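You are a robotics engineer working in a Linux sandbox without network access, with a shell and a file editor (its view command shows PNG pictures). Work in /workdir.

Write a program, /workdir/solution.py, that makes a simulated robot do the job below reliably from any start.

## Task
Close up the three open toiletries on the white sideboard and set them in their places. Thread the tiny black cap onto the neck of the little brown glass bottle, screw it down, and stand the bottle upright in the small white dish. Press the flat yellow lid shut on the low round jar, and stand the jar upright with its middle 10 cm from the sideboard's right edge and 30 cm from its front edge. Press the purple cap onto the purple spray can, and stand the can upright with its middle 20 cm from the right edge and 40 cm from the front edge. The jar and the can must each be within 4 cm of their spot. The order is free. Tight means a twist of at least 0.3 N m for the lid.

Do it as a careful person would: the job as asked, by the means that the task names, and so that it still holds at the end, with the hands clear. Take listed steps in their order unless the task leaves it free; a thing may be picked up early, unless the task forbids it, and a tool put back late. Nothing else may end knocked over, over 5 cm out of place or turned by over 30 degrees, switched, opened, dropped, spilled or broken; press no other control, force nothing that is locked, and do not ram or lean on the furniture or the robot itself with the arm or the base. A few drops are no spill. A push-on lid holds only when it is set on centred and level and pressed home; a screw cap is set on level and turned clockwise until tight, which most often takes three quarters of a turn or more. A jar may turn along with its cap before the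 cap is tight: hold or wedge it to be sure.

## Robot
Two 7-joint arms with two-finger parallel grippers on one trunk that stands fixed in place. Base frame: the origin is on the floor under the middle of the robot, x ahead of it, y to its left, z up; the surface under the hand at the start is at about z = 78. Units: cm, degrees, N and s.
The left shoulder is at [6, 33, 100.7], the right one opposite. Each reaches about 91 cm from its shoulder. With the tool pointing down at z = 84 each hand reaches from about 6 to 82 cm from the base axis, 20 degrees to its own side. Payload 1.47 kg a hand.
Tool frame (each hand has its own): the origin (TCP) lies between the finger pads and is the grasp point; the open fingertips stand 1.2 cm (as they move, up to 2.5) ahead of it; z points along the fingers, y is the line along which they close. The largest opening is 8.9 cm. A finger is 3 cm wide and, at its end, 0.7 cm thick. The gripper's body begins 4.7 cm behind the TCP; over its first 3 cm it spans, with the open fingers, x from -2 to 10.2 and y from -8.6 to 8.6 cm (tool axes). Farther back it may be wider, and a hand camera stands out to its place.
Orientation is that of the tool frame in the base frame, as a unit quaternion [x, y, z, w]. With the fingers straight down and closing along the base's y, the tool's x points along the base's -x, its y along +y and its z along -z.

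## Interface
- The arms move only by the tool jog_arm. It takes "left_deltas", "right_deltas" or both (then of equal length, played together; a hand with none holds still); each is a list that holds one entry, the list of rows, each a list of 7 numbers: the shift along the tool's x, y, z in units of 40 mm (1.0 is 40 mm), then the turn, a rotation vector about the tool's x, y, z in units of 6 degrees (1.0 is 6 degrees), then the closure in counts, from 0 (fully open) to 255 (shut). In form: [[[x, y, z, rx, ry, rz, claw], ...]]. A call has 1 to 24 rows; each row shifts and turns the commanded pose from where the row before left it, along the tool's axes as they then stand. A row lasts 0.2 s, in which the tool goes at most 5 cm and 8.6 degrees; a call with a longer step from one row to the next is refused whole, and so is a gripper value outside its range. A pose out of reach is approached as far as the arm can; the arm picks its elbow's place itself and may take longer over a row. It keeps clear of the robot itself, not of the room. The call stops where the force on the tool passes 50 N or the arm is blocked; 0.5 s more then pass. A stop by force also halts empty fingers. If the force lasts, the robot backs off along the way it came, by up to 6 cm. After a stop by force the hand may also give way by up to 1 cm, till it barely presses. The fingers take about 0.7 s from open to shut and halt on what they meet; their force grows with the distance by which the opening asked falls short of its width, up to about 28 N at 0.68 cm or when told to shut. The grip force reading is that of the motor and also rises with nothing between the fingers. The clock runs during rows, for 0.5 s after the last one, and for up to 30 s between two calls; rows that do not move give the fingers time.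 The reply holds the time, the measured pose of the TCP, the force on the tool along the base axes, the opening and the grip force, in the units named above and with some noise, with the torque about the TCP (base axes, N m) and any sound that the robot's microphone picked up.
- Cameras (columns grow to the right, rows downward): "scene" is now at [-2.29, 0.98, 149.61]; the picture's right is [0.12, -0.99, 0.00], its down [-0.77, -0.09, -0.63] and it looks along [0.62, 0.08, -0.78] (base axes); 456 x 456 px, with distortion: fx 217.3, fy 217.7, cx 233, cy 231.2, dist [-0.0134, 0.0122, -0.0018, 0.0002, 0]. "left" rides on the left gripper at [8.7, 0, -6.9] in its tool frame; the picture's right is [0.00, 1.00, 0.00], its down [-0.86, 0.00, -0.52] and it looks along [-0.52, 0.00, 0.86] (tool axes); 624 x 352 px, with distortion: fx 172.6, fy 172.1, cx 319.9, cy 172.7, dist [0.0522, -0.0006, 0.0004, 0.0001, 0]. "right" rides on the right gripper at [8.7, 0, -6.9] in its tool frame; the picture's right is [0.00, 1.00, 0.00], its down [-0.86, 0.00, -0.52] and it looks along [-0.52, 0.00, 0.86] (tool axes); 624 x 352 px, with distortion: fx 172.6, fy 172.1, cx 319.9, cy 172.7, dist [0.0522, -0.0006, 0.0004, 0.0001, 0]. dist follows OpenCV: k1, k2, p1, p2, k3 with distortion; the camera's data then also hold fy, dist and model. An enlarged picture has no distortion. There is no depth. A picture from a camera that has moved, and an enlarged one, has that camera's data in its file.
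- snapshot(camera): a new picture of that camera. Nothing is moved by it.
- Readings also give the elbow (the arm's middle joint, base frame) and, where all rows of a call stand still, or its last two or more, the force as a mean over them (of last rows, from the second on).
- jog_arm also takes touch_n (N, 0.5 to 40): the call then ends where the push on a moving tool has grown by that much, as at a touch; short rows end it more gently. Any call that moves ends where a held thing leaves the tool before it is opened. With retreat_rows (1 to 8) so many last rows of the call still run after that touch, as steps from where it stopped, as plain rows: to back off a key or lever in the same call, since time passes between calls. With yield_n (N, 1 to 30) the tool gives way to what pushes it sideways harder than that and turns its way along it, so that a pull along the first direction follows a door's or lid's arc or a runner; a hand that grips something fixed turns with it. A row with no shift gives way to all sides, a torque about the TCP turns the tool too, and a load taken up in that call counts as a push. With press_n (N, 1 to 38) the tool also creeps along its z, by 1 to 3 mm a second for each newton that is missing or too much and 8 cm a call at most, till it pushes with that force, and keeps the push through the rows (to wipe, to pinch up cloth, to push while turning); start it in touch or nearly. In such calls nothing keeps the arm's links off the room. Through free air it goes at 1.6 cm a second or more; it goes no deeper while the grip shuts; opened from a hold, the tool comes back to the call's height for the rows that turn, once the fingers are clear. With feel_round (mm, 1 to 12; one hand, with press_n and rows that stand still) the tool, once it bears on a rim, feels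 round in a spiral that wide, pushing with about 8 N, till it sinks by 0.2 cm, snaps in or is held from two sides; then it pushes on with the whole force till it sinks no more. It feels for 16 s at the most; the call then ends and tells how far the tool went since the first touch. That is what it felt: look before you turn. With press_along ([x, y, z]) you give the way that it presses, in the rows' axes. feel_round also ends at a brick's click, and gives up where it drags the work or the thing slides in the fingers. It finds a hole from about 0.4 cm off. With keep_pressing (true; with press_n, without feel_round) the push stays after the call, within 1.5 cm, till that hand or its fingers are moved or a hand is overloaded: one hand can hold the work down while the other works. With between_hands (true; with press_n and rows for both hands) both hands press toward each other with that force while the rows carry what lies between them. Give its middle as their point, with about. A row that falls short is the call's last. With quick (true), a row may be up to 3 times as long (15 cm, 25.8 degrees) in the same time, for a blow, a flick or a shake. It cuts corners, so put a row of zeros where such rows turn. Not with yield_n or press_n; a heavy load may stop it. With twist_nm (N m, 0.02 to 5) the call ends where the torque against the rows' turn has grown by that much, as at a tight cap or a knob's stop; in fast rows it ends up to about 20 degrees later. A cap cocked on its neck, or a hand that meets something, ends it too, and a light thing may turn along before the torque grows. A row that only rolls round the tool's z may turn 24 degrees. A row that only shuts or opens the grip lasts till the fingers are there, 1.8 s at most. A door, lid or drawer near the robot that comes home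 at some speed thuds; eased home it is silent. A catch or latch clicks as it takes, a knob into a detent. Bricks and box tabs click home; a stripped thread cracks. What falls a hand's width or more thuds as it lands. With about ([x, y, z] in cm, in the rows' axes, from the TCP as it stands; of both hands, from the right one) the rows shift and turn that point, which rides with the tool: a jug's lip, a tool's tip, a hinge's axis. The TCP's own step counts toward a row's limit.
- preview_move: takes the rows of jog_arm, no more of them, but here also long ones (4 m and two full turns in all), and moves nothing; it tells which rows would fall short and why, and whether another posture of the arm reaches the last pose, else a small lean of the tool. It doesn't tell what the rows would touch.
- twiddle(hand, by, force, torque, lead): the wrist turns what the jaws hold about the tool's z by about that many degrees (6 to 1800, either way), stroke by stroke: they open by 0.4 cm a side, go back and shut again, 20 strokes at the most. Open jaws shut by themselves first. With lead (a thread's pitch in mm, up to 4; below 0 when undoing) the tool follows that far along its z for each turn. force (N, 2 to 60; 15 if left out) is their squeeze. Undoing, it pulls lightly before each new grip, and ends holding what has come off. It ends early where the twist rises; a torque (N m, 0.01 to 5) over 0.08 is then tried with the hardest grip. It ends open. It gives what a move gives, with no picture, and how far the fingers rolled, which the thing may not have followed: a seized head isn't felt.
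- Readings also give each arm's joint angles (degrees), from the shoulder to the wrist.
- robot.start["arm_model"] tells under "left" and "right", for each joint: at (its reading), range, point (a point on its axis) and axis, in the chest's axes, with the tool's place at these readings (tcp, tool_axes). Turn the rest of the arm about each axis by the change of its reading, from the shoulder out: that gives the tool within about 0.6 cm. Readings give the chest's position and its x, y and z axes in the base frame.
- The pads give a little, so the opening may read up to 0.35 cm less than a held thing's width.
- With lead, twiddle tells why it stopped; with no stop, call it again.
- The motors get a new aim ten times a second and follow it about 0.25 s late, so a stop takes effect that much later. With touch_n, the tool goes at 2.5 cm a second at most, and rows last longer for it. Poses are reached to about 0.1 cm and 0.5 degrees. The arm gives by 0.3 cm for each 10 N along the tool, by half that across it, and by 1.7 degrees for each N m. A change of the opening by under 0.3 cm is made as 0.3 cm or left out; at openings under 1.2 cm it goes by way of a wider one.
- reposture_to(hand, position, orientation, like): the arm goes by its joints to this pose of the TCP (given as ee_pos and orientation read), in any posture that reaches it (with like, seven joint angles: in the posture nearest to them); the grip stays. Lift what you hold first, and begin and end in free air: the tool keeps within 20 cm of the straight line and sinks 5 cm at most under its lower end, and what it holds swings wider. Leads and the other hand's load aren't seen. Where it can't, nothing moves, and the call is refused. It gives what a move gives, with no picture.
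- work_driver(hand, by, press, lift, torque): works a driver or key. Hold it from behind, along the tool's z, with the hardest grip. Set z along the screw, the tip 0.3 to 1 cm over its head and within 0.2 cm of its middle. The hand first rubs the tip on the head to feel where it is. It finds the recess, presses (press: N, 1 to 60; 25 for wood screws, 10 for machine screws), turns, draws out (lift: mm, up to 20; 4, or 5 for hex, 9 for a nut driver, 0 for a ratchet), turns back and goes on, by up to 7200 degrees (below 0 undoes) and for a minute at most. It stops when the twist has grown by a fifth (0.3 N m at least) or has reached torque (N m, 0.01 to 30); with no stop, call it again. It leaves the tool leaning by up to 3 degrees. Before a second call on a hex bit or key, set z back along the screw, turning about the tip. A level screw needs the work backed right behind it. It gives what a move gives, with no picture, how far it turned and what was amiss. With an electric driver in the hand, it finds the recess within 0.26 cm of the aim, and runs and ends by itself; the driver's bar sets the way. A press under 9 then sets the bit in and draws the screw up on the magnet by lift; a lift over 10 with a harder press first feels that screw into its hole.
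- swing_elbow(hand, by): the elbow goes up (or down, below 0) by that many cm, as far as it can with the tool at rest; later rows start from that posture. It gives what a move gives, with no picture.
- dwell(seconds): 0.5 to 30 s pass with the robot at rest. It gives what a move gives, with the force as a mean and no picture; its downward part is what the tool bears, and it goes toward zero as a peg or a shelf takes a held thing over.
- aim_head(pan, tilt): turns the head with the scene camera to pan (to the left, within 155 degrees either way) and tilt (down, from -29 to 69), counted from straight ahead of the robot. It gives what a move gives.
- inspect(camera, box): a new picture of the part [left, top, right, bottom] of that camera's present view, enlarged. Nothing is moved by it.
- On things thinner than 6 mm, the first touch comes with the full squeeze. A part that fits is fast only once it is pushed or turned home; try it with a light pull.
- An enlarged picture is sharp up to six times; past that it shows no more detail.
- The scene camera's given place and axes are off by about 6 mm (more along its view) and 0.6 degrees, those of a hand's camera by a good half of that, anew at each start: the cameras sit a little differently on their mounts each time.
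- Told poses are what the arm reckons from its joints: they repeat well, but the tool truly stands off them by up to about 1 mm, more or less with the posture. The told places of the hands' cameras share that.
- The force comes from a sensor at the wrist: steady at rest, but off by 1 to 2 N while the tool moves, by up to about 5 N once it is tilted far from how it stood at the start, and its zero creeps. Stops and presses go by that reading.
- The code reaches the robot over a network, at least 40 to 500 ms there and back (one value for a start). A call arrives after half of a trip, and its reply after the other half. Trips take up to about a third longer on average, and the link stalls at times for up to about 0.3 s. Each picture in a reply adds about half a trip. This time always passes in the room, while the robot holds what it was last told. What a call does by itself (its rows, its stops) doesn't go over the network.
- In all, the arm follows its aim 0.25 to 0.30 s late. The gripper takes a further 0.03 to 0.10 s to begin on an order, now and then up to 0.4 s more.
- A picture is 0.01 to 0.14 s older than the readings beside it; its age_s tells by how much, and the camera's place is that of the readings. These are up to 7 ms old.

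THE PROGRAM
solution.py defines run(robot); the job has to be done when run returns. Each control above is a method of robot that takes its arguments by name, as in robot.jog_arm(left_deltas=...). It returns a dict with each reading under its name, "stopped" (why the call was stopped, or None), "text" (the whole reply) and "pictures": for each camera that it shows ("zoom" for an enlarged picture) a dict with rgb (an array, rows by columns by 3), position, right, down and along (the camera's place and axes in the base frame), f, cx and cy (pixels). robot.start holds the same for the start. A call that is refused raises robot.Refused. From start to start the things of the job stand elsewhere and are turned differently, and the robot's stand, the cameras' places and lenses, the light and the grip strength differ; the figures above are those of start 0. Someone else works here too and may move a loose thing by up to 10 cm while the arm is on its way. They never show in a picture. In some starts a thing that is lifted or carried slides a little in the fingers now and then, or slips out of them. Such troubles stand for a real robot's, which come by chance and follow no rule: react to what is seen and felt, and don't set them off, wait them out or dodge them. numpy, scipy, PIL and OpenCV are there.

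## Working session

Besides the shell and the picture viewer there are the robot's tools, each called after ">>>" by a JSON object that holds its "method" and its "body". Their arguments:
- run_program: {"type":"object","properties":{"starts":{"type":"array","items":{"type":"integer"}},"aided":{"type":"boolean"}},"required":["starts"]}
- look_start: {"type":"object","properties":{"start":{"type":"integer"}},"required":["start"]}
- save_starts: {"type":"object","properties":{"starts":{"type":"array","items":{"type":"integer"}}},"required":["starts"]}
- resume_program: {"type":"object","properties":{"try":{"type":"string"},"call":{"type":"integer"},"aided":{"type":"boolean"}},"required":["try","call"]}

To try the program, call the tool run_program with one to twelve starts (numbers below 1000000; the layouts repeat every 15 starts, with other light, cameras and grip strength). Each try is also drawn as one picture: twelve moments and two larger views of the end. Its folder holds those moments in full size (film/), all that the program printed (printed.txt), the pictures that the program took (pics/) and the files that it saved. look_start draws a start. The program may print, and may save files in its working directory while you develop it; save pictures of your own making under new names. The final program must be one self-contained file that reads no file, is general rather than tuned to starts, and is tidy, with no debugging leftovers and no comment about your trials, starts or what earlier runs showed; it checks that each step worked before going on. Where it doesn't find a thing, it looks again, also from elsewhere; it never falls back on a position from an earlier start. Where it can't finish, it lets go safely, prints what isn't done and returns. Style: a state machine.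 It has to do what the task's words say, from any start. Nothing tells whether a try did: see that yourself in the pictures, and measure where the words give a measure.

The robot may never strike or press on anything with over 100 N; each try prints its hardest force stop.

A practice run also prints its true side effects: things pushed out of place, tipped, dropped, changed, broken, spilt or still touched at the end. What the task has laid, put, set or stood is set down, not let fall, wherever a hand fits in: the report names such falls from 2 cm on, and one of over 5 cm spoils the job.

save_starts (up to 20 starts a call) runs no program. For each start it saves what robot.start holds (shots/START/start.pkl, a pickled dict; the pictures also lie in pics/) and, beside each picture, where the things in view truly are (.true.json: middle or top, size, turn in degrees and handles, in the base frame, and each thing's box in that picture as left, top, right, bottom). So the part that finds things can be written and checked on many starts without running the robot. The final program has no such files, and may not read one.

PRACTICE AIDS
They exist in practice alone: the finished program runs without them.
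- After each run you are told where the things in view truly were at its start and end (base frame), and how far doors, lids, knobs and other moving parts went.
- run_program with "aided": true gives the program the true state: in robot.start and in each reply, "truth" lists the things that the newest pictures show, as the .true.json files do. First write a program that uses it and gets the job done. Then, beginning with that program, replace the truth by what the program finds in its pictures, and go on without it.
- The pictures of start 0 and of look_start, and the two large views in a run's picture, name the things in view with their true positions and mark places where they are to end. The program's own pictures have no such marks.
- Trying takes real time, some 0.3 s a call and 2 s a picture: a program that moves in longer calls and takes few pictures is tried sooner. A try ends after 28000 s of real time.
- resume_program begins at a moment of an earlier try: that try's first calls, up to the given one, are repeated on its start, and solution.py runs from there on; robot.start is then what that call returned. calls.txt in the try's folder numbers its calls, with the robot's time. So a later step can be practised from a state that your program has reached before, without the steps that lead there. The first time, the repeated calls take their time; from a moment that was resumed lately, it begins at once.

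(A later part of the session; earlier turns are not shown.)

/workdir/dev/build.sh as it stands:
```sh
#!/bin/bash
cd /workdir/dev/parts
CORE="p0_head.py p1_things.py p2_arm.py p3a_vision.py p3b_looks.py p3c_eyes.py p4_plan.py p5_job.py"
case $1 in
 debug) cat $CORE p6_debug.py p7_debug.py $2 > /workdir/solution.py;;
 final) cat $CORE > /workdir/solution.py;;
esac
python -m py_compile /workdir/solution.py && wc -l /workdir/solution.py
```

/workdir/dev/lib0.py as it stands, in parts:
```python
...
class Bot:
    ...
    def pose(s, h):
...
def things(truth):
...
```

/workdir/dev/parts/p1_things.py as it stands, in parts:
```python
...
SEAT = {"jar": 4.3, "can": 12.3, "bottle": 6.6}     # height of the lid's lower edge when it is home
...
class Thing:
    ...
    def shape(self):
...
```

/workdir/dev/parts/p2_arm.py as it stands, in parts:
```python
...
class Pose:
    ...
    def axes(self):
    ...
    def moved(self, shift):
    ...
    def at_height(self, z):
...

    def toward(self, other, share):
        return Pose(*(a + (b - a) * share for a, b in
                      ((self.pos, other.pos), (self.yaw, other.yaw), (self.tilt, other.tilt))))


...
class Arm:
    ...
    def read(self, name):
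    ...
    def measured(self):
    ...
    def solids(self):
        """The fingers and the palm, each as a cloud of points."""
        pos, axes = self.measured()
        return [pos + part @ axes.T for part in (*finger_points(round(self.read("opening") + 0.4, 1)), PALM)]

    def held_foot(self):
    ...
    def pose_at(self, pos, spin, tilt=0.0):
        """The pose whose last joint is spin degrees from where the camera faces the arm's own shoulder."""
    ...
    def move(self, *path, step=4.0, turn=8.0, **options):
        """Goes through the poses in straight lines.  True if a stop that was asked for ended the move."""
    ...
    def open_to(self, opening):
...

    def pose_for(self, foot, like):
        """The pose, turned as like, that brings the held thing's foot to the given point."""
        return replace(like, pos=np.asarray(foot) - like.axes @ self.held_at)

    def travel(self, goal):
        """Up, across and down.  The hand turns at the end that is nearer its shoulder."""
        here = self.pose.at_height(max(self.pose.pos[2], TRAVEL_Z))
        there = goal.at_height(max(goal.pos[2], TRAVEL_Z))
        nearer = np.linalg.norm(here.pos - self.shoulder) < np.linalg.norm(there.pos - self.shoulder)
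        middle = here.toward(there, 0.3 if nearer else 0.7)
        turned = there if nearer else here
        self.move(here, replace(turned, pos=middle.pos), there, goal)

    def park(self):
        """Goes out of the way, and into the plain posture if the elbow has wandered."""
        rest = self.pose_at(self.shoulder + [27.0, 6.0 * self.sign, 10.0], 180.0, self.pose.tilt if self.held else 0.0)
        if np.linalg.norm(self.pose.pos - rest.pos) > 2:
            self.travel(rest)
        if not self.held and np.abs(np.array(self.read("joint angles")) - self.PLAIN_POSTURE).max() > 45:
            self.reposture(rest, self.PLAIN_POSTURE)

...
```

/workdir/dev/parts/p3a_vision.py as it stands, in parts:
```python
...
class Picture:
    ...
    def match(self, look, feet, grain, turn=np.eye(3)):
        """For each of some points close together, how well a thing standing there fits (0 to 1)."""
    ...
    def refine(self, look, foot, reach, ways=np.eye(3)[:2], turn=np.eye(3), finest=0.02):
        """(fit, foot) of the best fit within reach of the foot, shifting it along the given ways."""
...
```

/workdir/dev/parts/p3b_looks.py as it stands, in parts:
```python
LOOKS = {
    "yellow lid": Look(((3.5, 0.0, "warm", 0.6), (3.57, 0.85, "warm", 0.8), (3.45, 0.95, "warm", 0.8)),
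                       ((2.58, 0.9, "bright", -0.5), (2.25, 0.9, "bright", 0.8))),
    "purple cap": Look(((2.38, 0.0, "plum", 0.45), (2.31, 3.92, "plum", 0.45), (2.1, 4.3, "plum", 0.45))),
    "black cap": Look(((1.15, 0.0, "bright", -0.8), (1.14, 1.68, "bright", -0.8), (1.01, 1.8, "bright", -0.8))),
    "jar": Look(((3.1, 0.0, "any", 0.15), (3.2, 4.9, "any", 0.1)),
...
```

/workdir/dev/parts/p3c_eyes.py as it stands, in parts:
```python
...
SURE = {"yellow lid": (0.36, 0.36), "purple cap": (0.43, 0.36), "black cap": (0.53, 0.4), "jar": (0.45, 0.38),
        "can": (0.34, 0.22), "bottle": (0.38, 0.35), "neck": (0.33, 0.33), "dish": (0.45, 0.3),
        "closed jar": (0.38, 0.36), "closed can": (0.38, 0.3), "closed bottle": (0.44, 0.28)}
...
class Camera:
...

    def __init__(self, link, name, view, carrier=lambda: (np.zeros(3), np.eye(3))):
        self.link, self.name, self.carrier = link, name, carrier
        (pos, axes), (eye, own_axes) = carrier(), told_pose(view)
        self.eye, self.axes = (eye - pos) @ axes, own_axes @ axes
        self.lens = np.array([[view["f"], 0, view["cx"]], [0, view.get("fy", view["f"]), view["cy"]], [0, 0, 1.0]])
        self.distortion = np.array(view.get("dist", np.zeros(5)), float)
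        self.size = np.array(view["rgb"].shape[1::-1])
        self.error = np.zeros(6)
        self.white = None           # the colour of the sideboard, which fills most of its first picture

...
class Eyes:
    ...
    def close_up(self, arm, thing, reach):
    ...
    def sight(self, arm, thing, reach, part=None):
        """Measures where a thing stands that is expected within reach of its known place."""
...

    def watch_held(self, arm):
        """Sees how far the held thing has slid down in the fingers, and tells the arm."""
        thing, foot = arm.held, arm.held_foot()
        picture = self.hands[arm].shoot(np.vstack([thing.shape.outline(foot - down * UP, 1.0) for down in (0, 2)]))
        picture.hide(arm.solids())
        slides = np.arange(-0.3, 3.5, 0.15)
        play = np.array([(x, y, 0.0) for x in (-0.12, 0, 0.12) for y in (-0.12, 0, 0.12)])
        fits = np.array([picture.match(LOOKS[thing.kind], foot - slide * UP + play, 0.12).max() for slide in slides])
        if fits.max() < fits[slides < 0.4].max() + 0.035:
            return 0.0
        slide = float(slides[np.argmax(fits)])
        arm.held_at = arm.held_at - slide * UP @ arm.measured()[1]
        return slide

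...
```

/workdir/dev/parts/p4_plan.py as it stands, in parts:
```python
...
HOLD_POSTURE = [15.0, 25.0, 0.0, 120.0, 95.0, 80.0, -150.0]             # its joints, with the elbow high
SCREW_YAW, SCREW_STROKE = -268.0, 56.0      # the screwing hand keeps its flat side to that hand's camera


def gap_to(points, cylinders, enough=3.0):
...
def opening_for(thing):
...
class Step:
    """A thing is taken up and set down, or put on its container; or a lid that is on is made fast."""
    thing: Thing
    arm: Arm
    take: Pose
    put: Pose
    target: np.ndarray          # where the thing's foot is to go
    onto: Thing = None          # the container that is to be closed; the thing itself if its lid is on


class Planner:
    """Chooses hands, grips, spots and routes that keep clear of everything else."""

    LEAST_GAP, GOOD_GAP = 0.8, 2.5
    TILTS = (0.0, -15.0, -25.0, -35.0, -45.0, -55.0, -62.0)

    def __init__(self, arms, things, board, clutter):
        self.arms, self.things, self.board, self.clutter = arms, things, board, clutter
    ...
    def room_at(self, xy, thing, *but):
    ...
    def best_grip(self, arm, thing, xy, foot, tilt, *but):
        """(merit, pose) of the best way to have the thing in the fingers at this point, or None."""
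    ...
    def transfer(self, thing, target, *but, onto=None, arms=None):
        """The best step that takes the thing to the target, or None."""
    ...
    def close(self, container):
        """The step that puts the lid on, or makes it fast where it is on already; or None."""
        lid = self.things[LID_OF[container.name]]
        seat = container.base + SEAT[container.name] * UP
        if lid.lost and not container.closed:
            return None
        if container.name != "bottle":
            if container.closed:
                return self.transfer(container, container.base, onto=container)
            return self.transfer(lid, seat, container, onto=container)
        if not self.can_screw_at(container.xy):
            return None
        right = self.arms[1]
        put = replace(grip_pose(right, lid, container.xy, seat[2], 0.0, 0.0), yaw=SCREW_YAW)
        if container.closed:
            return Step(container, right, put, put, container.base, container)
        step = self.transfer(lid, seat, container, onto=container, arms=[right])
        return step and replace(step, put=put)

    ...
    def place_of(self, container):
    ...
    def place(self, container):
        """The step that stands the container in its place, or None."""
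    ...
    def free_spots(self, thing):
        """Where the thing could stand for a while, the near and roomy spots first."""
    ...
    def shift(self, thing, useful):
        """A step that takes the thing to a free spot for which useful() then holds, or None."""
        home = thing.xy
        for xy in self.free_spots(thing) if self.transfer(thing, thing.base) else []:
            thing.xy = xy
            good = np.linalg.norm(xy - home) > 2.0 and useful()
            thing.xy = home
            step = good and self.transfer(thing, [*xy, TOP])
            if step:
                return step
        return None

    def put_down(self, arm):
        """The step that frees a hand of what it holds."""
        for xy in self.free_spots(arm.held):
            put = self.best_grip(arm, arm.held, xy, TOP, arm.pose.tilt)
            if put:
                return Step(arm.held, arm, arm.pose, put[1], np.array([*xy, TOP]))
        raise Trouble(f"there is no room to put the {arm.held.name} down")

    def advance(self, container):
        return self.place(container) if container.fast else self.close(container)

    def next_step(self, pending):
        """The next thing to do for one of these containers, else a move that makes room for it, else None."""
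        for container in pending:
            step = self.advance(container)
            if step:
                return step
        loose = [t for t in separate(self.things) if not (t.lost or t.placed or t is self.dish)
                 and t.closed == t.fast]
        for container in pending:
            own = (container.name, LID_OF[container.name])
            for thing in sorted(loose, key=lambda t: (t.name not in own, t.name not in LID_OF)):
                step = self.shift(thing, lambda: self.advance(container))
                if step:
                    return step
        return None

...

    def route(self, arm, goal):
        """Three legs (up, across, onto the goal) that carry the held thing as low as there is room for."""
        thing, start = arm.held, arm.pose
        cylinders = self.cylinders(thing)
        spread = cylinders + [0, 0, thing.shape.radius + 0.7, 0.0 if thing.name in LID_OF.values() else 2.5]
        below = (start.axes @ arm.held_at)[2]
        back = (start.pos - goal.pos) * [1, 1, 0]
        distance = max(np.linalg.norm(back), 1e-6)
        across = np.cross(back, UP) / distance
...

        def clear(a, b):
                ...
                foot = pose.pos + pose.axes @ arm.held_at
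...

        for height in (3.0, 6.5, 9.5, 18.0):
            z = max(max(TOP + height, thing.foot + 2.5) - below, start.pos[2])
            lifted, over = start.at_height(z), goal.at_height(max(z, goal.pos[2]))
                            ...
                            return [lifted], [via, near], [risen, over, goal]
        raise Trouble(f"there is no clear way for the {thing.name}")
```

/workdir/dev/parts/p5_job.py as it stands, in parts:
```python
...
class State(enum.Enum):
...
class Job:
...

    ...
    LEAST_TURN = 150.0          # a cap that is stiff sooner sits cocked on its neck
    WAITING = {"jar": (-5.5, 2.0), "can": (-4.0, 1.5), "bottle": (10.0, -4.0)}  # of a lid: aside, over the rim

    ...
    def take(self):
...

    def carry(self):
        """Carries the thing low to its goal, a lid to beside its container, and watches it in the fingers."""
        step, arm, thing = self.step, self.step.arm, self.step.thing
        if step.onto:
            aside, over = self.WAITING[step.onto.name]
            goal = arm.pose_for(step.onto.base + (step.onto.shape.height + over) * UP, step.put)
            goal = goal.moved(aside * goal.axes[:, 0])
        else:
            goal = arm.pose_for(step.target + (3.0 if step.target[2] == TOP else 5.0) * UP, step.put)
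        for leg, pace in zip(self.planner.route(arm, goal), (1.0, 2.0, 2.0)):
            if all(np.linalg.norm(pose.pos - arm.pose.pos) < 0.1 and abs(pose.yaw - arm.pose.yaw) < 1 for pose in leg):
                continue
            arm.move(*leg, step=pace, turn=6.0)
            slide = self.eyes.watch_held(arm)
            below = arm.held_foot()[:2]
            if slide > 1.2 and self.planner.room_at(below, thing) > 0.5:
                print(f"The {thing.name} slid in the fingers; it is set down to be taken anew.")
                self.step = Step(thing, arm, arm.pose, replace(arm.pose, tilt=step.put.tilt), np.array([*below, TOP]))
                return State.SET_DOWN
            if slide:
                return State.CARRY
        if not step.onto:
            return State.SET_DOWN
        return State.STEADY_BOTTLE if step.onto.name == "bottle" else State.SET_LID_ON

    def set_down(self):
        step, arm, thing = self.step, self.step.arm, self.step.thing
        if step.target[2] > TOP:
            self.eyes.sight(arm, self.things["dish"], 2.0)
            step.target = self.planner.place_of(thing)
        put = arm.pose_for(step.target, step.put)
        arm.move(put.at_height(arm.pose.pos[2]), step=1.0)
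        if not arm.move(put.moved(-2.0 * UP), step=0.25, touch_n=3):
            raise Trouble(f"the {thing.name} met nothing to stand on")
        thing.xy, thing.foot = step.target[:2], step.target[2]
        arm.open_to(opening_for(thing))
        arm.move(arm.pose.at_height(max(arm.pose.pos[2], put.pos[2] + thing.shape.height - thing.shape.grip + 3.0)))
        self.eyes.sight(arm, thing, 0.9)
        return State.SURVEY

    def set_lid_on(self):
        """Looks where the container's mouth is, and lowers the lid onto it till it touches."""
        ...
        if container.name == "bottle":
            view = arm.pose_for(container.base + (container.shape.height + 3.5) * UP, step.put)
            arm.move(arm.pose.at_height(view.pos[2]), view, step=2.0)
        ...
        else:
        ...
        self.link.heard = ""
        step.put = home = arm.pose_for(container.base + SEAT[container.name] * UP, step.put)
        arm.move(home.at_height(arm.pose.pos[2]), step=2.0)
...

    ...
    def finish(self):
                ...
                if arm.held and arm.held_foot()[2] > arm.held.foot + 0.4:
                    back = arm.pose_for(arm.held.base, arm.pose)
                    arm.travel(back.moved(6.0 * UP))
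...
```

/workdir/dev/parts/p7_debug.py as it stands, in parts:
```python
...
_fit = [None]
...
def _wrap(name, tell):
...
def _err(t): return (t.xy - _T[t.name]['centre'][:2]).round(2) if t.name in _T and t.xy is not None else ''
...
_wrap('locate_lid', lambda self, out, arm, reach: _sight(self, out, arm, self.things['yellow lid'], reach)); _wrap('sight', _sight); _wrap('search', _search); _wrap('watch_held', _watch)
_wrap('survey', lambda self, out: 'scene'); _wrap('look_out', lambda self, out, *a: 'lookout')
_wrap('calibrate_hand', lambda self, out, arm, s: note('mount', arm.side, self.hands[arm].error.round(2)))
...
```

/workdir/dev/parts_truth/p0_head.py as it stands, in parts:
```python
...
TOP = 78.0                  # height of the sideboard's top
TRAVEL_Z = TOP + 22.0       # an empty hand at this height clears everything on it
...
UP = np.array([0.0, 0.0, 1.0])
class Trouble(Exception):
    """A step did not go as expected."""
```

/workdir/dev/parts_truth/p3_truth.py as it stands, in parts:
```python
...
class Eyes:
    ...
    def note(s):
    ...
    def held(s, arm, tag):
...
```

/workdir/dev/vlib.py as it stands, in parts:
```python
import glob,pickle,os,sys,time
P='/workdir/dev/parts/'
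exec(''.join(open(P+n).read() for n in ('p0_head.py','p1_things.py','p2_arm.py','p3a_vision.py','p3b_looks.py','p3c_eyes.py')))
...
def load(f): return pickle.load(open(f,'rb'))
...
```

View /workdir/view/a.png

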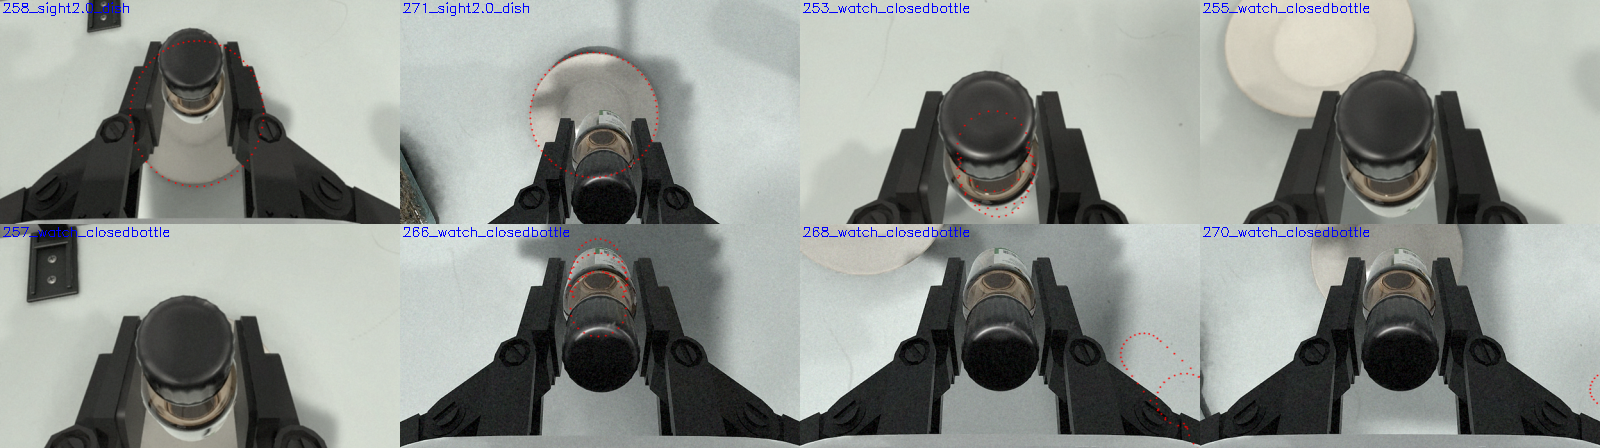

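```bash
cd /workdir; python - <<'EOF'
def sub(p, a, b, new):
    s=open(p).read(); i=s.index(a); j=s.index(b,i) if b else len(s); open(p,'w').write(s[:i]+new+s[j:])
def rep(p, a, new):
    s=open(p).read(); assert s.count(a)==1,(a,s.count(a)); open(p,'w').write(s.replace(a,new))
P='dev/parts/'
rep(P+'p2_arm.py','''        rest = self.pose_at(self.shoulder + [27.0, 6.0 * self.sign, 10.0], 180.0, self.pose.tilt if self.held else 0.0)
''','''        rest = self.pose_at(self.shoulder + [27.0, 6.0 * self.sign, 10.0], 180.0, self.pose.tilt if self.held else 0.0)
        rest = rest.moved(self.WRIST_BACK * rest.axes[:, 2] * [1, 1, 0])
''')
rep(P+'p2_arm.py','''        pos, axes = self.measured()
        self.held, self.held_at = thing, axes.T @ (thing.base - pos) * [1, 0, 1]
''','''        pos, axes = self.measured()
        self.held, self.held_at = thing, (thing.base - pos) @ axes * [1, 0, 1]
''')
sub(P+'p2_arm.py','    def pose_for(','    def travel','')
rep(P+'p2_arm.py','''    def toward(self''','''    def bringing(self, held_at, point):
        """The pose, turned like this one, that brings held_at (in tool axes) to the point."""
        return replace(self, pos=point - self.axes @ held_at)

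    def toward(self''')
rep(P+'p3c_eyes.py','''    def watch_held(''','''    def glance(self, arm, thing):
        """Brings a thing's place up to date if it shows past the hand and its load."""
        picture = self.close_up(arm, thing, 6.0)
        for reach, sure in zip((1.5, 11.0), reversed(SURE[thing.kind])):
            fit, foot = picture.refine(LOOKS[thing.kind], thing.base, reach, finest=0.08)
            if fit >= sure:
                thing.xy = foot[:2]
                return

    def watch_held(''')
p=P+'p4_plan.py'
rep(p,'''# the screwing hand keeps its flat side to that hand's camera
''','''# the screwing hand keeps its flat side to that hand's camera
WAITING = {"jar": (-5.5, 2.0), "can": (-4.0, 1.5), "bottle": (10.0, -4.0)}      # of a lid: aside, over the rim
''')
rep(p,'''the thing itself if its lid is on
''','''the thing itself if its lid is on

    def goal(self, held_at):
        """Where the carrying ends: over the target, or beside the container, so that this is in view."""
        if not self.onto:
            return self.put.bringing(held_at, self.target + (3.0 if self.target[2] == TOP else 5.0) * UP)
        aside, over = WAITING[self.onto.name]
        rim = self.onto.base + self.onto.shape.height * UP
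        return self.put.bringing(held_at, rim + over * UP + aside * self.put.axes[:, 0])
''')
rep(p,'''            step = good and self.transfer(thing, [*xy, TOP])
''','''            step = good and self.passable(self.transfer(thing, [*xy, TOP]))
''')
sub(p,'    def put_down(','    def next_step','''    def put_down(self, arm):
        """The step that frees a hand of what it holds."""
        for xy in self.free_spots(arm.held):
            put = self.best_grip(arm, arm.held, xy, TOP, arm.pose.tilt)
            step = put and Step(arm.held, arm, arm.pose, put[1], np.array([*xy, TOP]))
            if step and self.route(step, arm.pose, arm.held_at):
                return step
        raise Trouble(f"there is no room to put the {arm.held.name} down")

    def passable(self, step):
        """The step if there is a way to carry its thing, else None."""
        if not step or step.onto is step.thing:
            return step
        return step if self.route(step, step.take, (step.thing.base - step.take.pos) @ step.take.axes) else None

    def advance(self, container):
        return self.passable(self.place(container) if container.fast else self.close(container))

''')
rep(p,'''    def route(self, arm, goal):
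        """Three legs (up, across, onto the goal) that carry the held thing as low as there is room for."""
        thing, start = arm.held, arm.pose
''','''    def route(self, step, start, held_at):
        """Three legs (up, across, onto the goal) that carry the thing as low as there is room for, or None."""
        arm, thing, goal = step.arm, step.thing, step.goal(held_at)
''')
s=open(p).read(); i=s.index('    def route('); s=s[:i]+s[i:].replace('arm.held_at','held_at'); open(p,'w').write(s)
rep(p,"thing.foot + 2.5) - below, start.pos[2])","thing.foot + 2.5) - below, min(start.pos[2], TRAVEL_Z))")
rep(p,'''        raise Trouble(f"there is no clear way for the {thing.name}")''','''        return None
''')
p=P+'p5_job.py'
sub(p,'    WAITING =','\n    def __init__','')
sub(p,'    def carry(','    def set_lid_on','''    def carry(self):
        """Carries the thing low to its goal, and watches it in the fingers and the dish if it goes there."""
        step, arm, thing = self.step, self.step.arm, self.step.thing
        legs = self.planner.route(step, arm.pose, arm.held_at)
        if not legs:
            raise Trouble(f"there is no clear way for the {thing.name}")
        for leg, pace in zip(legs, (1.0, 2.0, 2.0)):
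            if all(np.linalg.norm(pose.pos - arm.pose.pos) < 0.1 and abs(pose.yaw - arm.pose.yaw) < 1 for pose in leg):
                continue
            arm.move(*leg, step=pace, turn=6.0)
            slide = self.eyes.watch_held(arm)
            below = arm.held_foot()[:2]
            if slide > 1.2 and self.planner.room_at(below, thing) > 0.5:
                print(f"The {thing.name} slid in the fingers; it is set down to be taken anew.")
                self.step = Step(thing, arm, arm.pose, replace(arm.pose, tilt=step.put.tilt), np.array([*below, TOP]))
                return State.SET_DOWN
            if slide:
                return State.CARRY
            if not step.onto and step.target[2] > TOP:
                self.eyes.glance(arm, self.things["dish"])
                planned, step.target = step.target, self.planner.place_of(thing)
                if np.linalg.norm(step.target - planned) > 2.0:
                    raise Trouble("the dish has been moved")
        if not step.onto:
            return State.SET_DOWN
        return State.STEADY_BOTTLE if step.onto.name == "bottle" else State.SET_LID_ON

    def set_down(self):
        step, arm, thing = self.step, self.step.arm, self.step.thing
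        put = step.put.bringing(arm.held_at, step.target)
        arm.move(put.at_height(arm.pose.pos[2]), step=1.0)
        if not arm.move(put.moved(-2.0 * UP), step=0.25, touch_n=3):
            raise Trouble(f"the {thing.name} met nothing to stand on")
        thing.xy, thing.foot = step.target[:2], step.target[2]
        arm.open_to(opening_for(thing))
        arm.move(arm.pose.at_height(max(arm.pose.pos[2], put.pos[2] + thing.shape.height - thing.shape.grip + 3.0)))
        self.eyes.sight(arm, thing, 0.9)
        return State.SURVEY

''')
rep(p,"arm.pose_for(container.base + (container.shape.height + 3.5) * UP, step.put)","step.put.bringing(arm.held_at, container.base + (container.shape.height + 3.5) * UP)")
rep(p,"arm.pose_for(container.base + SEAT[container.name] * UP, step.put)","step.put.bringing(arm.held_at, container.base + SEAT[container.name] * UP)")
rep(p,"arm.pose_for(arm.held.base, arm.pose)","arm.pose.bringing(arm.held_at, arm.held.base)")
rep(P+'p7_debug.py',"_wrap('survey',","""def _glance(self, out, arm, thing):
    note('glance', arm.side, 'fit %.2f' % _fit[0][0], _fit[0][1][:2].round(2), _err(thing)); return 'glance_dish'
_wrap('glance', _glance)
_wrap('survey',""")
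EOF
grep -n pose_for dev/parts/*; dev/build.sh debug
cat > dev/summ.py <<'EOF'
import sys,re,glob,collections
import numpy as np
fits=collections.defaultdict(list); errs=collections.defaultdict(list)
for run in sorted(sum((glob.glob('/workdir/runs/'+p) for p in sys.argv[1:]),[])):
    try: L=[l[2:].rstrip() for l in open(run+'/log.txt') if l.startswith('@')]
    except OSError: continue
    out=[]
    for l in L:
        m=re.match(r'(sight|search) (\w+) ([a-z ]+) ([\d.]+) fit ([\d.]+) \[.*?\] (LOST)? ?(\[.*\])?',l)
        if m:
            key=(m[1],m[2]=='head',m[3]); fits[key].append(float(m[5]))
            if m[7] and m[1]=='sight' and float(m[4])<1: errs[key].append(np.linalg.norm([float(x) for x in m[7][1:-1].split()]))
            if m[6]: out.append(l)
        elif l.startswith(('TROUBLE','glance')) or l.startswith('watch') and not l.endswith(' 0.0'): out.append(l)
        elif re.match(r'STATE (press_lid|screw_cap|leave_bottle|unscrew|press_top|look_around)',l): out.append(l.split()[1]+' '+re.sub(r".*'(h .*)\)",r'\1',l).replace("'",'') )
    print(run.split('/')[-1],' | '.join(out)[:900])
for k in sorted(fits): print(k,len(fits[k]),'fit min %.2f med %.2f'%(min(fits[k]),np.median(fits[k])), 'err med %.2f max %.2f'%(np.median(errs[k]),max(errs[k])) if errs[k] else '')
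EOF
```

```text
1464 /workdir/solution.py
```

>>> {"method": "run_program", "body": {"starts": [0,1,2,3,4,5], "aided": true}}

```text
start 0: the program ran to its end; ended at 486 s after 263 calls; force stops 0; side effects: none; picture: runs/019_start0/film.png
truly, at the start (base frame, cm): oil dropper bottle middle [59.1, 6.8, 82.0], turned 58.0 degrees; trinket dish middle [89.4, 16.0, 79.2], turned -151.0 degrees; body butter jar middle [59.4, -11.3, 80.5], turned 25.0 degrees; white sideboard top top [68.0, 45.0, 78.0], turned -90.0 degrees; hair spray can middle [46.3, 27.9, 85.7], turned 94.0 degrees; lid middle [46.0, -10.0, 78.5], turned -90.0 degrees; lid middle [47.0, 5.0, 78.9], turned -90.0 degrees; lid middle [46.0, 20.0, 80.1], turned -90.0 degrees
truly, at the end (base frame, cm): oil dropper bottle middle [89.7, 16.0, 82.8], turned 62.0 degrees; trinket dish middle [89.4, 16.0, 79.2], turned -151.0 degrees; body butter jar middle [64.7, -19.8, 80.5], turned 11.0 degrees; white sideboard top top [68.0, 45.0, 78.0], turned -90.0 degrees; hair spray can middle [74.9, -9.8, 85.7], turned 59.0 degrees; tail comb middle [39.5, -57.0, 75.9], turned -82.0 degrees
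truly, parts that move: sideboard right door turns from 0 (shut) to 88 (open) degrees: 0 at the start, 0 to 0 on the way, 0 at the end; sideboard top drawer slides from 0 (shut) to 400 (open) mm: 0 at the start, 0 to 0 on the way, 0 at the end
All three are closed and stand in their places.

start 1: the program ran to its end; ended at 544 s after 258 calls; force stops 0; side effects: none; picture: runs/019_start1/film.png
truly, at the start (base frame, cm): oil dropper bottle middle [73.1, -14.4, 82.0], turned -65.0 degrees; trinket dish middle [77.6, 1.2, 79.2], turned -102.0 degrees; body butter jar middle [65.3, -13.2, 80.5], turned 26.0 degrees; white sideboard top top [73.0, 40.0, 78.0], turned -90.0 degrees; hair spray can middle [46.4, 23.3, 85.7], turned -162.0 degrees; lid middle [51.0, 15.0, 80.1], turned -90.0 degrees; lid middle [52.0, 0.0, 78.9], turned -90.0 degrees; lid middle [51.0, -15.0, 78.5], turned -90.0 degrees
truly, at the end (base frame, cm): oil dropper bottle middle [78.0, 1.1, 82.8], turned -9.0 degrees; trinket dish middle [77.6, 1.2, 79.2], turned -102.0 degrees; body butter jar middle [69.8, -24.9, 80.5], turned 15.0 degrees; white sideboard top top [73.0, 40.0, 78.0], turned -90.0 degrees; hair spray can middle [79.6, -15.1, 85.7], turned 159.0 degrees
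truly, parts that move: sideboard right door turns from 0 (shut) to 88 (open) degrees: 0 at the start, 0 to 0 on the way, 0 at the end; sideboard top drawer slides from 0 (shut) to 400 (open) mm: 0 at the start, 0 to 0 on the way, 0 at the end
All three are closed and stand in their places.

start 2: the program ran to its end; ended at 435 s after 250 calls; force stops 0; side effects: none; picture: runs/019_start2/film.png
truly, at the start (base frame, cm): oil dropper bottle middle [47.6, 14.9, 82.0], turned 150.0 degrees; trinket dish middle [71.7, 17.1, 79.2], turned -165.0 degrees; body butter jar middle [54.8, -6.7, 80.5], turned -125.0 degrees; white sideboard top top [63.0, 45.0, 78.0], turned -90.0 degrees; hair spray can middle [56.4, 22.6, 85.7], turned 94.0 degrees; lid middle [41.0, 20.0, 80.1], turned -90.0 degrees; lid middle [42.0, 5.0, 78.9], turned -90.0 degrees; lid middle [41.0, -10.0, 78.5], turned -90.0 degrees; hairbrush middle [67.4, 34.0, 79.6], turned 1.0 degrees
truly, at the end (base frame, cm): oil dropper bottle middle [72.0, 17.0, 82.8], turned 151.0 degrees; trinket dish middle [71.7, 17.1, 79.2], turned -165.0 degrees; body butter jar middle [59.5, -20.3, 80.5], turned -135.0 degrees; white sideboard top top [63.0, 45.0, 78.0], turned -90.0 degrees; hair spray can middle [69.7, -10.0, 85.7], turned 66.0 degrees; tail comb middle [34.5, -57.0, 75.9], turned -82.0 degrees; lid middle [59.5, -20.3, 82.8], turned -110.0 degrees
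truly, parts that move: sideboard right door turns from 0 (shut) to 88 (open) degrees: 0 at the start, 0 to 0 on the way, 0 at the end; sideboard top drawer slides from 0 (shut) to 400 (open) mm: 0 at the start, 0 to 0 on the way, 0 at the end
All three are closed and stand in their places.

start 3: the program ran to its end; ended at 479 s after 249 calls; force stops 0; side effects: none; picture: runs/019_start3/film.png
truly, at the start (base frame, cm): oil dropper bottle middle [61.0, 6.1, 82.0], turned -155.0 degrees; trinket dish middle [77.3, -4.3, 79.2], turned 4.0 degrees; body butter jar middle [62.5, -17.6, 80.5], turned -180.0 degrees; white sideboard top top [73.0, 40.0, 78.0], turned -90.0 degrees; hair spray can middle [52.3, 24.2, 85.7], turned 50.0 degrees; lid middle [51.0, 15.0, 80.1], turned -90.0 degrees; lid middle [51.0, -15.0, 78.5], turned -90.0 degrees; lid middle [52.0, 0.0, 78.9], turned -90.0 degrees
truly, at the end (base frame, cm): oil dropper bottle middle [77.4, -4.4, 82.8], turned -179.0 degrees; trinket dish middle [77.3, -4.3, 79.2], turned 4.0 degrees; body butter jar middle [69.6, -24.9, 80.5], turned 171.0 degrees; white sideboard top top [73.0, 40.0, 78.0], turned -90.0 degrees; hair spray can middle [79.6, -15.0, 85.7], turned 13.0 degrees
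truly, parts that move: sideboard right door turns from 0 (shut) to 88 (open) degrees: 0 at the start, 0 to 0 on the way, 0 at the end; sideboard top drawer slides from 0 (shut) to 400 (open) mm: 0 at the start, 0 to 0 on the way, 0 at the end
All three are closed and stand in their places.

start 4: the program ran to its end; ended at 423 s after 246 calls; force stops 0; side effects: none; picture: runs/019_start4/film.png
truly, at the start (base frame, cm): oil dropper bottle middle [28.9, 3.3, 82.0], turned -70.0 degrees; trinket dish middle [80.7, 10.0, 79.2], turned 115.0 degrees; body butter jar middle [48.2, -7.9, 80.5], turned 93.0 degrees; white sideboard top top [58.0, 45.0, 78.0], turned -90.0 degrees; hair spray can middle [48.2, 13.5, 85.7], turned -55.0 degrees; lid middle [36.0, 20.0, 80.1], turned -90.0 degrees; lid middle [36.0, -10.0, 78.5], turned -90.0 degrees; lid middle [37.0, 5.0, 78.9], turned -90.0 degrees; hairbrush middle [62.4, 34.0, 79.6], turned 1.0 degrees; hair clump middle [69.6, 34.2, 81.4]
truly, at the end (base frame, cm): oil dropper bottle middle [80.9, 9.8, 82.8], turned -78.0 degrees; trinket dish middle [80.7, 10.0, 79.2], turned 115.0 degrees; body butter jar middle [54.6, -20.0, 80.5], turned 78.0 degrees; white sideboard top top [58.0, 45.0, 78.0], turned -90.0 degrees; hair spray can middle [64.5, -9.9, 85.7], turned -81.0 degrees; lid middle [54.6, -20.0, 82.8], turned -112.0 degrees; tail comb middle [29.5, -57.0, 75.9], turned -82.0 degrees
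truly, parts that move: sideboard right door turns from 0 (shut) to 88 (open) degrees: 0 at the start, 0 to 0 on the way, 0 at the end; sideboard top drawer slides from 0 (shut) to 400 (open) mm: 0 at the start, 0 to 0 on the way, 0 at the end
All three are closed and stand in their places.

start 5: the program ran to its end; ended at 467 s after 247 calls; force stops 0; side effects: none; picture: runs/019_start5/film.png
truly, at the start (base frame, cm): oil dropper bottle middle [59.6, 20.3, 82.0], turned 152.0 degrees; trinket dish middle [73.0, 17.8, 79.2], turned 7.0 degrees; body butter jar middle [47.2, -12.9, 80.5], turned -19.0 degrees; white sideboard top top [58.0, 45.0, 78.0], turned -90.0 degrees; hair spray can middle [43.9, 10.1, 85.7], turned 106.0 degrees; lid middle [36.0, -10.0, 78.5], turned -90.0 degrees; lid middle [36.0, 20.0, 80.1], turned -90.0 degrees; lid middle [37.0, 5.0, 78.9], turned -90.0 degrees
truly, at the end (base frame, cm): oil dropper bottle middle [73.2, 17.7, 82.8], turned 152.0 degrees; trinket dish middle [73.0, 17.8, 79.2], turned 7.0 degrees; body butter jar middle [54.8, -19.7, 80.5], turned -27.0 degrees; white sideboard top top [58.0, 45.0, 78.0], turned -90.0 degrees; hair spray can middle [64.6, -9.6, 85.7], turned 79.0 degrees; lid middle [54.8, -19.7, 82.8], turned -110.0 degrees; tail comb middle [29.5, -57.0, 75.9], turned -82.0 degrees
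truly, parts that move: sideboard right door turns from 0 (shut) to 88 (open) degrees: 0 at the start, 0 to 0 on the way, 0 at the end; sideboard top drawer slides from 0 (shut) to 400 (open) mm: 0 at the start, 0 to 0 on the way, 0 at the end
All three are closed and stand in their places.
```

```bash
cd /workdir; python dev/summ.py '019*'
```

```text
019_start0 press_lid h 0.60, turned 0 | press_lid h 0.05, turned 0 | screw_cap h 0.11, turned 0 | leave_bottle h 0.37, turned 272 | glance left fit 0.47 [90.69 16.37] [1.29 0.37] | glance left fit 0.41 [89.64 16.07] [0.24 0.07] | glance left fit 0.15 [89.26 15.99] [0.24 0.07]
019_start1 press_lid h 0.08, turned 0 | search head bottle 1 fit 0.15 [ 72.27 -14.05] LOST [-0.16  0.2 ] | search head bottle 35 fit 0.27 [81.25 42.24] LOST [-0.16  0.2 ] | look_around h 19.65, turned 0 | press_lid h 0.16, turned 0 | search head bottle 1 fit 0.15 [ 72.49 -13.97] LOST [0.07 0.13] | search head bottle 35 fit 0.28 [80.95 42.31] LOST [0.07 0.13] | look_around h 26.72, turned 0 | search head bottle 1 fit 0.27 [ 72.87 -14.2 ] LOST [0.14 0.13] | search head bottle 35 fit 0.28 [80.87 42.31] LOST [0.14 0.13] | look_around h 28.30, turned 0 | screw_cap h 0.24, turned 0 | leave_bottle h 0.37, turned 263 | glance left fit 0.48 [78.23  1.59] [0.63 0.39] | glance left fit 0.42 [77.86  1.44] [0.26 0.24] | glance left fit 0.39 [77.78  1.36] [0.18 0.16]
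019_start2 press_lid h 0.04, turned 0 | press_lid h 0.59, turned 0 | screw_cap h 0.22, turned 0 | leave_bottle h 0.32, turned 269 | glance left fit 0.30 [72.03 17.37] [0.33 0.27] | glance left fit 0.30 [71.88 17.07] [0.33 0.27] | glance left fit 0.42 [71.73 17.15] [0.03 0.05]
019_start3 press_lid h 0.08, turned 0 | press_lid h 0.60, turned 0 | screw_cap h 0.23, turned 0 | leave_bottle h 0.33, turned 270 | glance right fit 0.38 [77.52 -4.49] [ 0.22 -0.19] | glance right fit 0.36 [77.29 -4.27] [-0.01  0.03] | glance right fit 0.41 [77.37 -4.27] [0.07 0.03]
019_start4 press_lid h 0.07, turned 0 | press_lid h 0.52, turned 0 | screw_cap h 0.24, turned 0 | leave_bottle h 0.35, turned 279 | glance left fit 0.25 [79.49  8.48] [-0.16 -0.32] | glance left fit 0.43 [80.84  9.98] [ 0.14 -0.02] | glance left fit 0.34 [80.76  9.91] [ 0.06 -0.09]
019_start5 press_lid h 0.09, turned 0 | press_lid h 0.61, turned 0 | screw_cap h 0.27, turned 0 | leave_bottle h 0.29, turned 263 | glance left fit 0.11 [73.74 18.47] [-0.53  0.07] | glance left fit 0.37 [73.29 17.94] [0.29 0.14] | glance left fit 0.48 [73.14 17.87] [0.14 0.07]
('search', False, 'bottle') 3 fit min 0.59 med 0.61 
('search', True, 'black cap') 43 fit min 0.70 med 0.74 
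('search', True, 'bottle') 46 fit min 0.15 med 0.51 
('search', True, 'can') 15 fit min 0.46 med 0.50 
('search', True, 'closed bottle') 12 fit min 0.55 med 0.60 
('search', True, 'closed can') 40 fit min 0.47 med 0.52 
('search', True, 'closed jar') 33 fit min 0.48 med 0.55 
('search', True, 'dish') 55 fit min 0.52 med 0.57 
('search', True, 'jar') 22 fit min 0.52 med 0.62 
('search', True, 'purple cap') 15 fit min 0.58 med 0.61 
('search', True, 'yellow lid') 22 fit min 0.55 med 0.61 
('sight', False, 'black cap') 12 fit min 0.56 med 0.60 err med 0.09 max 0.16
('sight', False, 'bottle') 30 fit min 0.47 med 0.56 err med 0.20 max 0.37
('sight', False, 'can') 15 fit min 0.28 med 0.35 err med 0.11 max 0.15
('sight', False, 'closed bottle') 18 fit min 0.38 med 0.49 err med 0.12 max 0.29
('sight', False, 'closed can') 24 fit min 0.37 med 0.42 err med 0.13 max 0.25
('sight', False, 'closed jar') 24 fit min 0.44 med 0.59 err med 0.10 max 0.28
('sight', False, 'jar') 12 fit min 0.49 med 0.57 err med 0.12 max 0.18
('sight', False, 'neck') 6 fit min 0.43 med 0.46 err med 0.10 max 0.15
('sight', False, 'purple cap') 12 fit min 0.42 med 0.46 err med 0.13 max 0.19
('sight', False, 'yellow lid') 84 fit min 0.46 med 0.65 err med 0.08 max 0.10
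```

```bash
cd /workdir; cat > dev/ed.py <<'EOF'
P='/workdir/dev/parts/'
import glob
def path(p): return glob.glob(P+p+'*')[0]
def sub(p, a, b, new):
    p=path(p); s=open(p).read(); assert s.count(a)==1,(a,s.count(a)); i=s.index(a); j=s.index(b,i) if b else len(s); open(p,'w').write(s[:i]+new+s[j:])
def rep(p, a, new, n=1):
    p=path(p); s=open(p).read(); assert s.count(a)==n,(a,s.count(a)); open(p,'w').write(s.replace(a,new))
EOF
cd dev; python - <<'EOF'
from ed import *
rep('p5',"            if not step.onto and step.target[2] > TOP:\n","            if not step.onto and step.target[2] > TOP and np.linalg.norm(below - step.target[:2]) < 14.0:\n")
EOF
./build.sh debug
```

```text
1464 /workdir/solution.py
```

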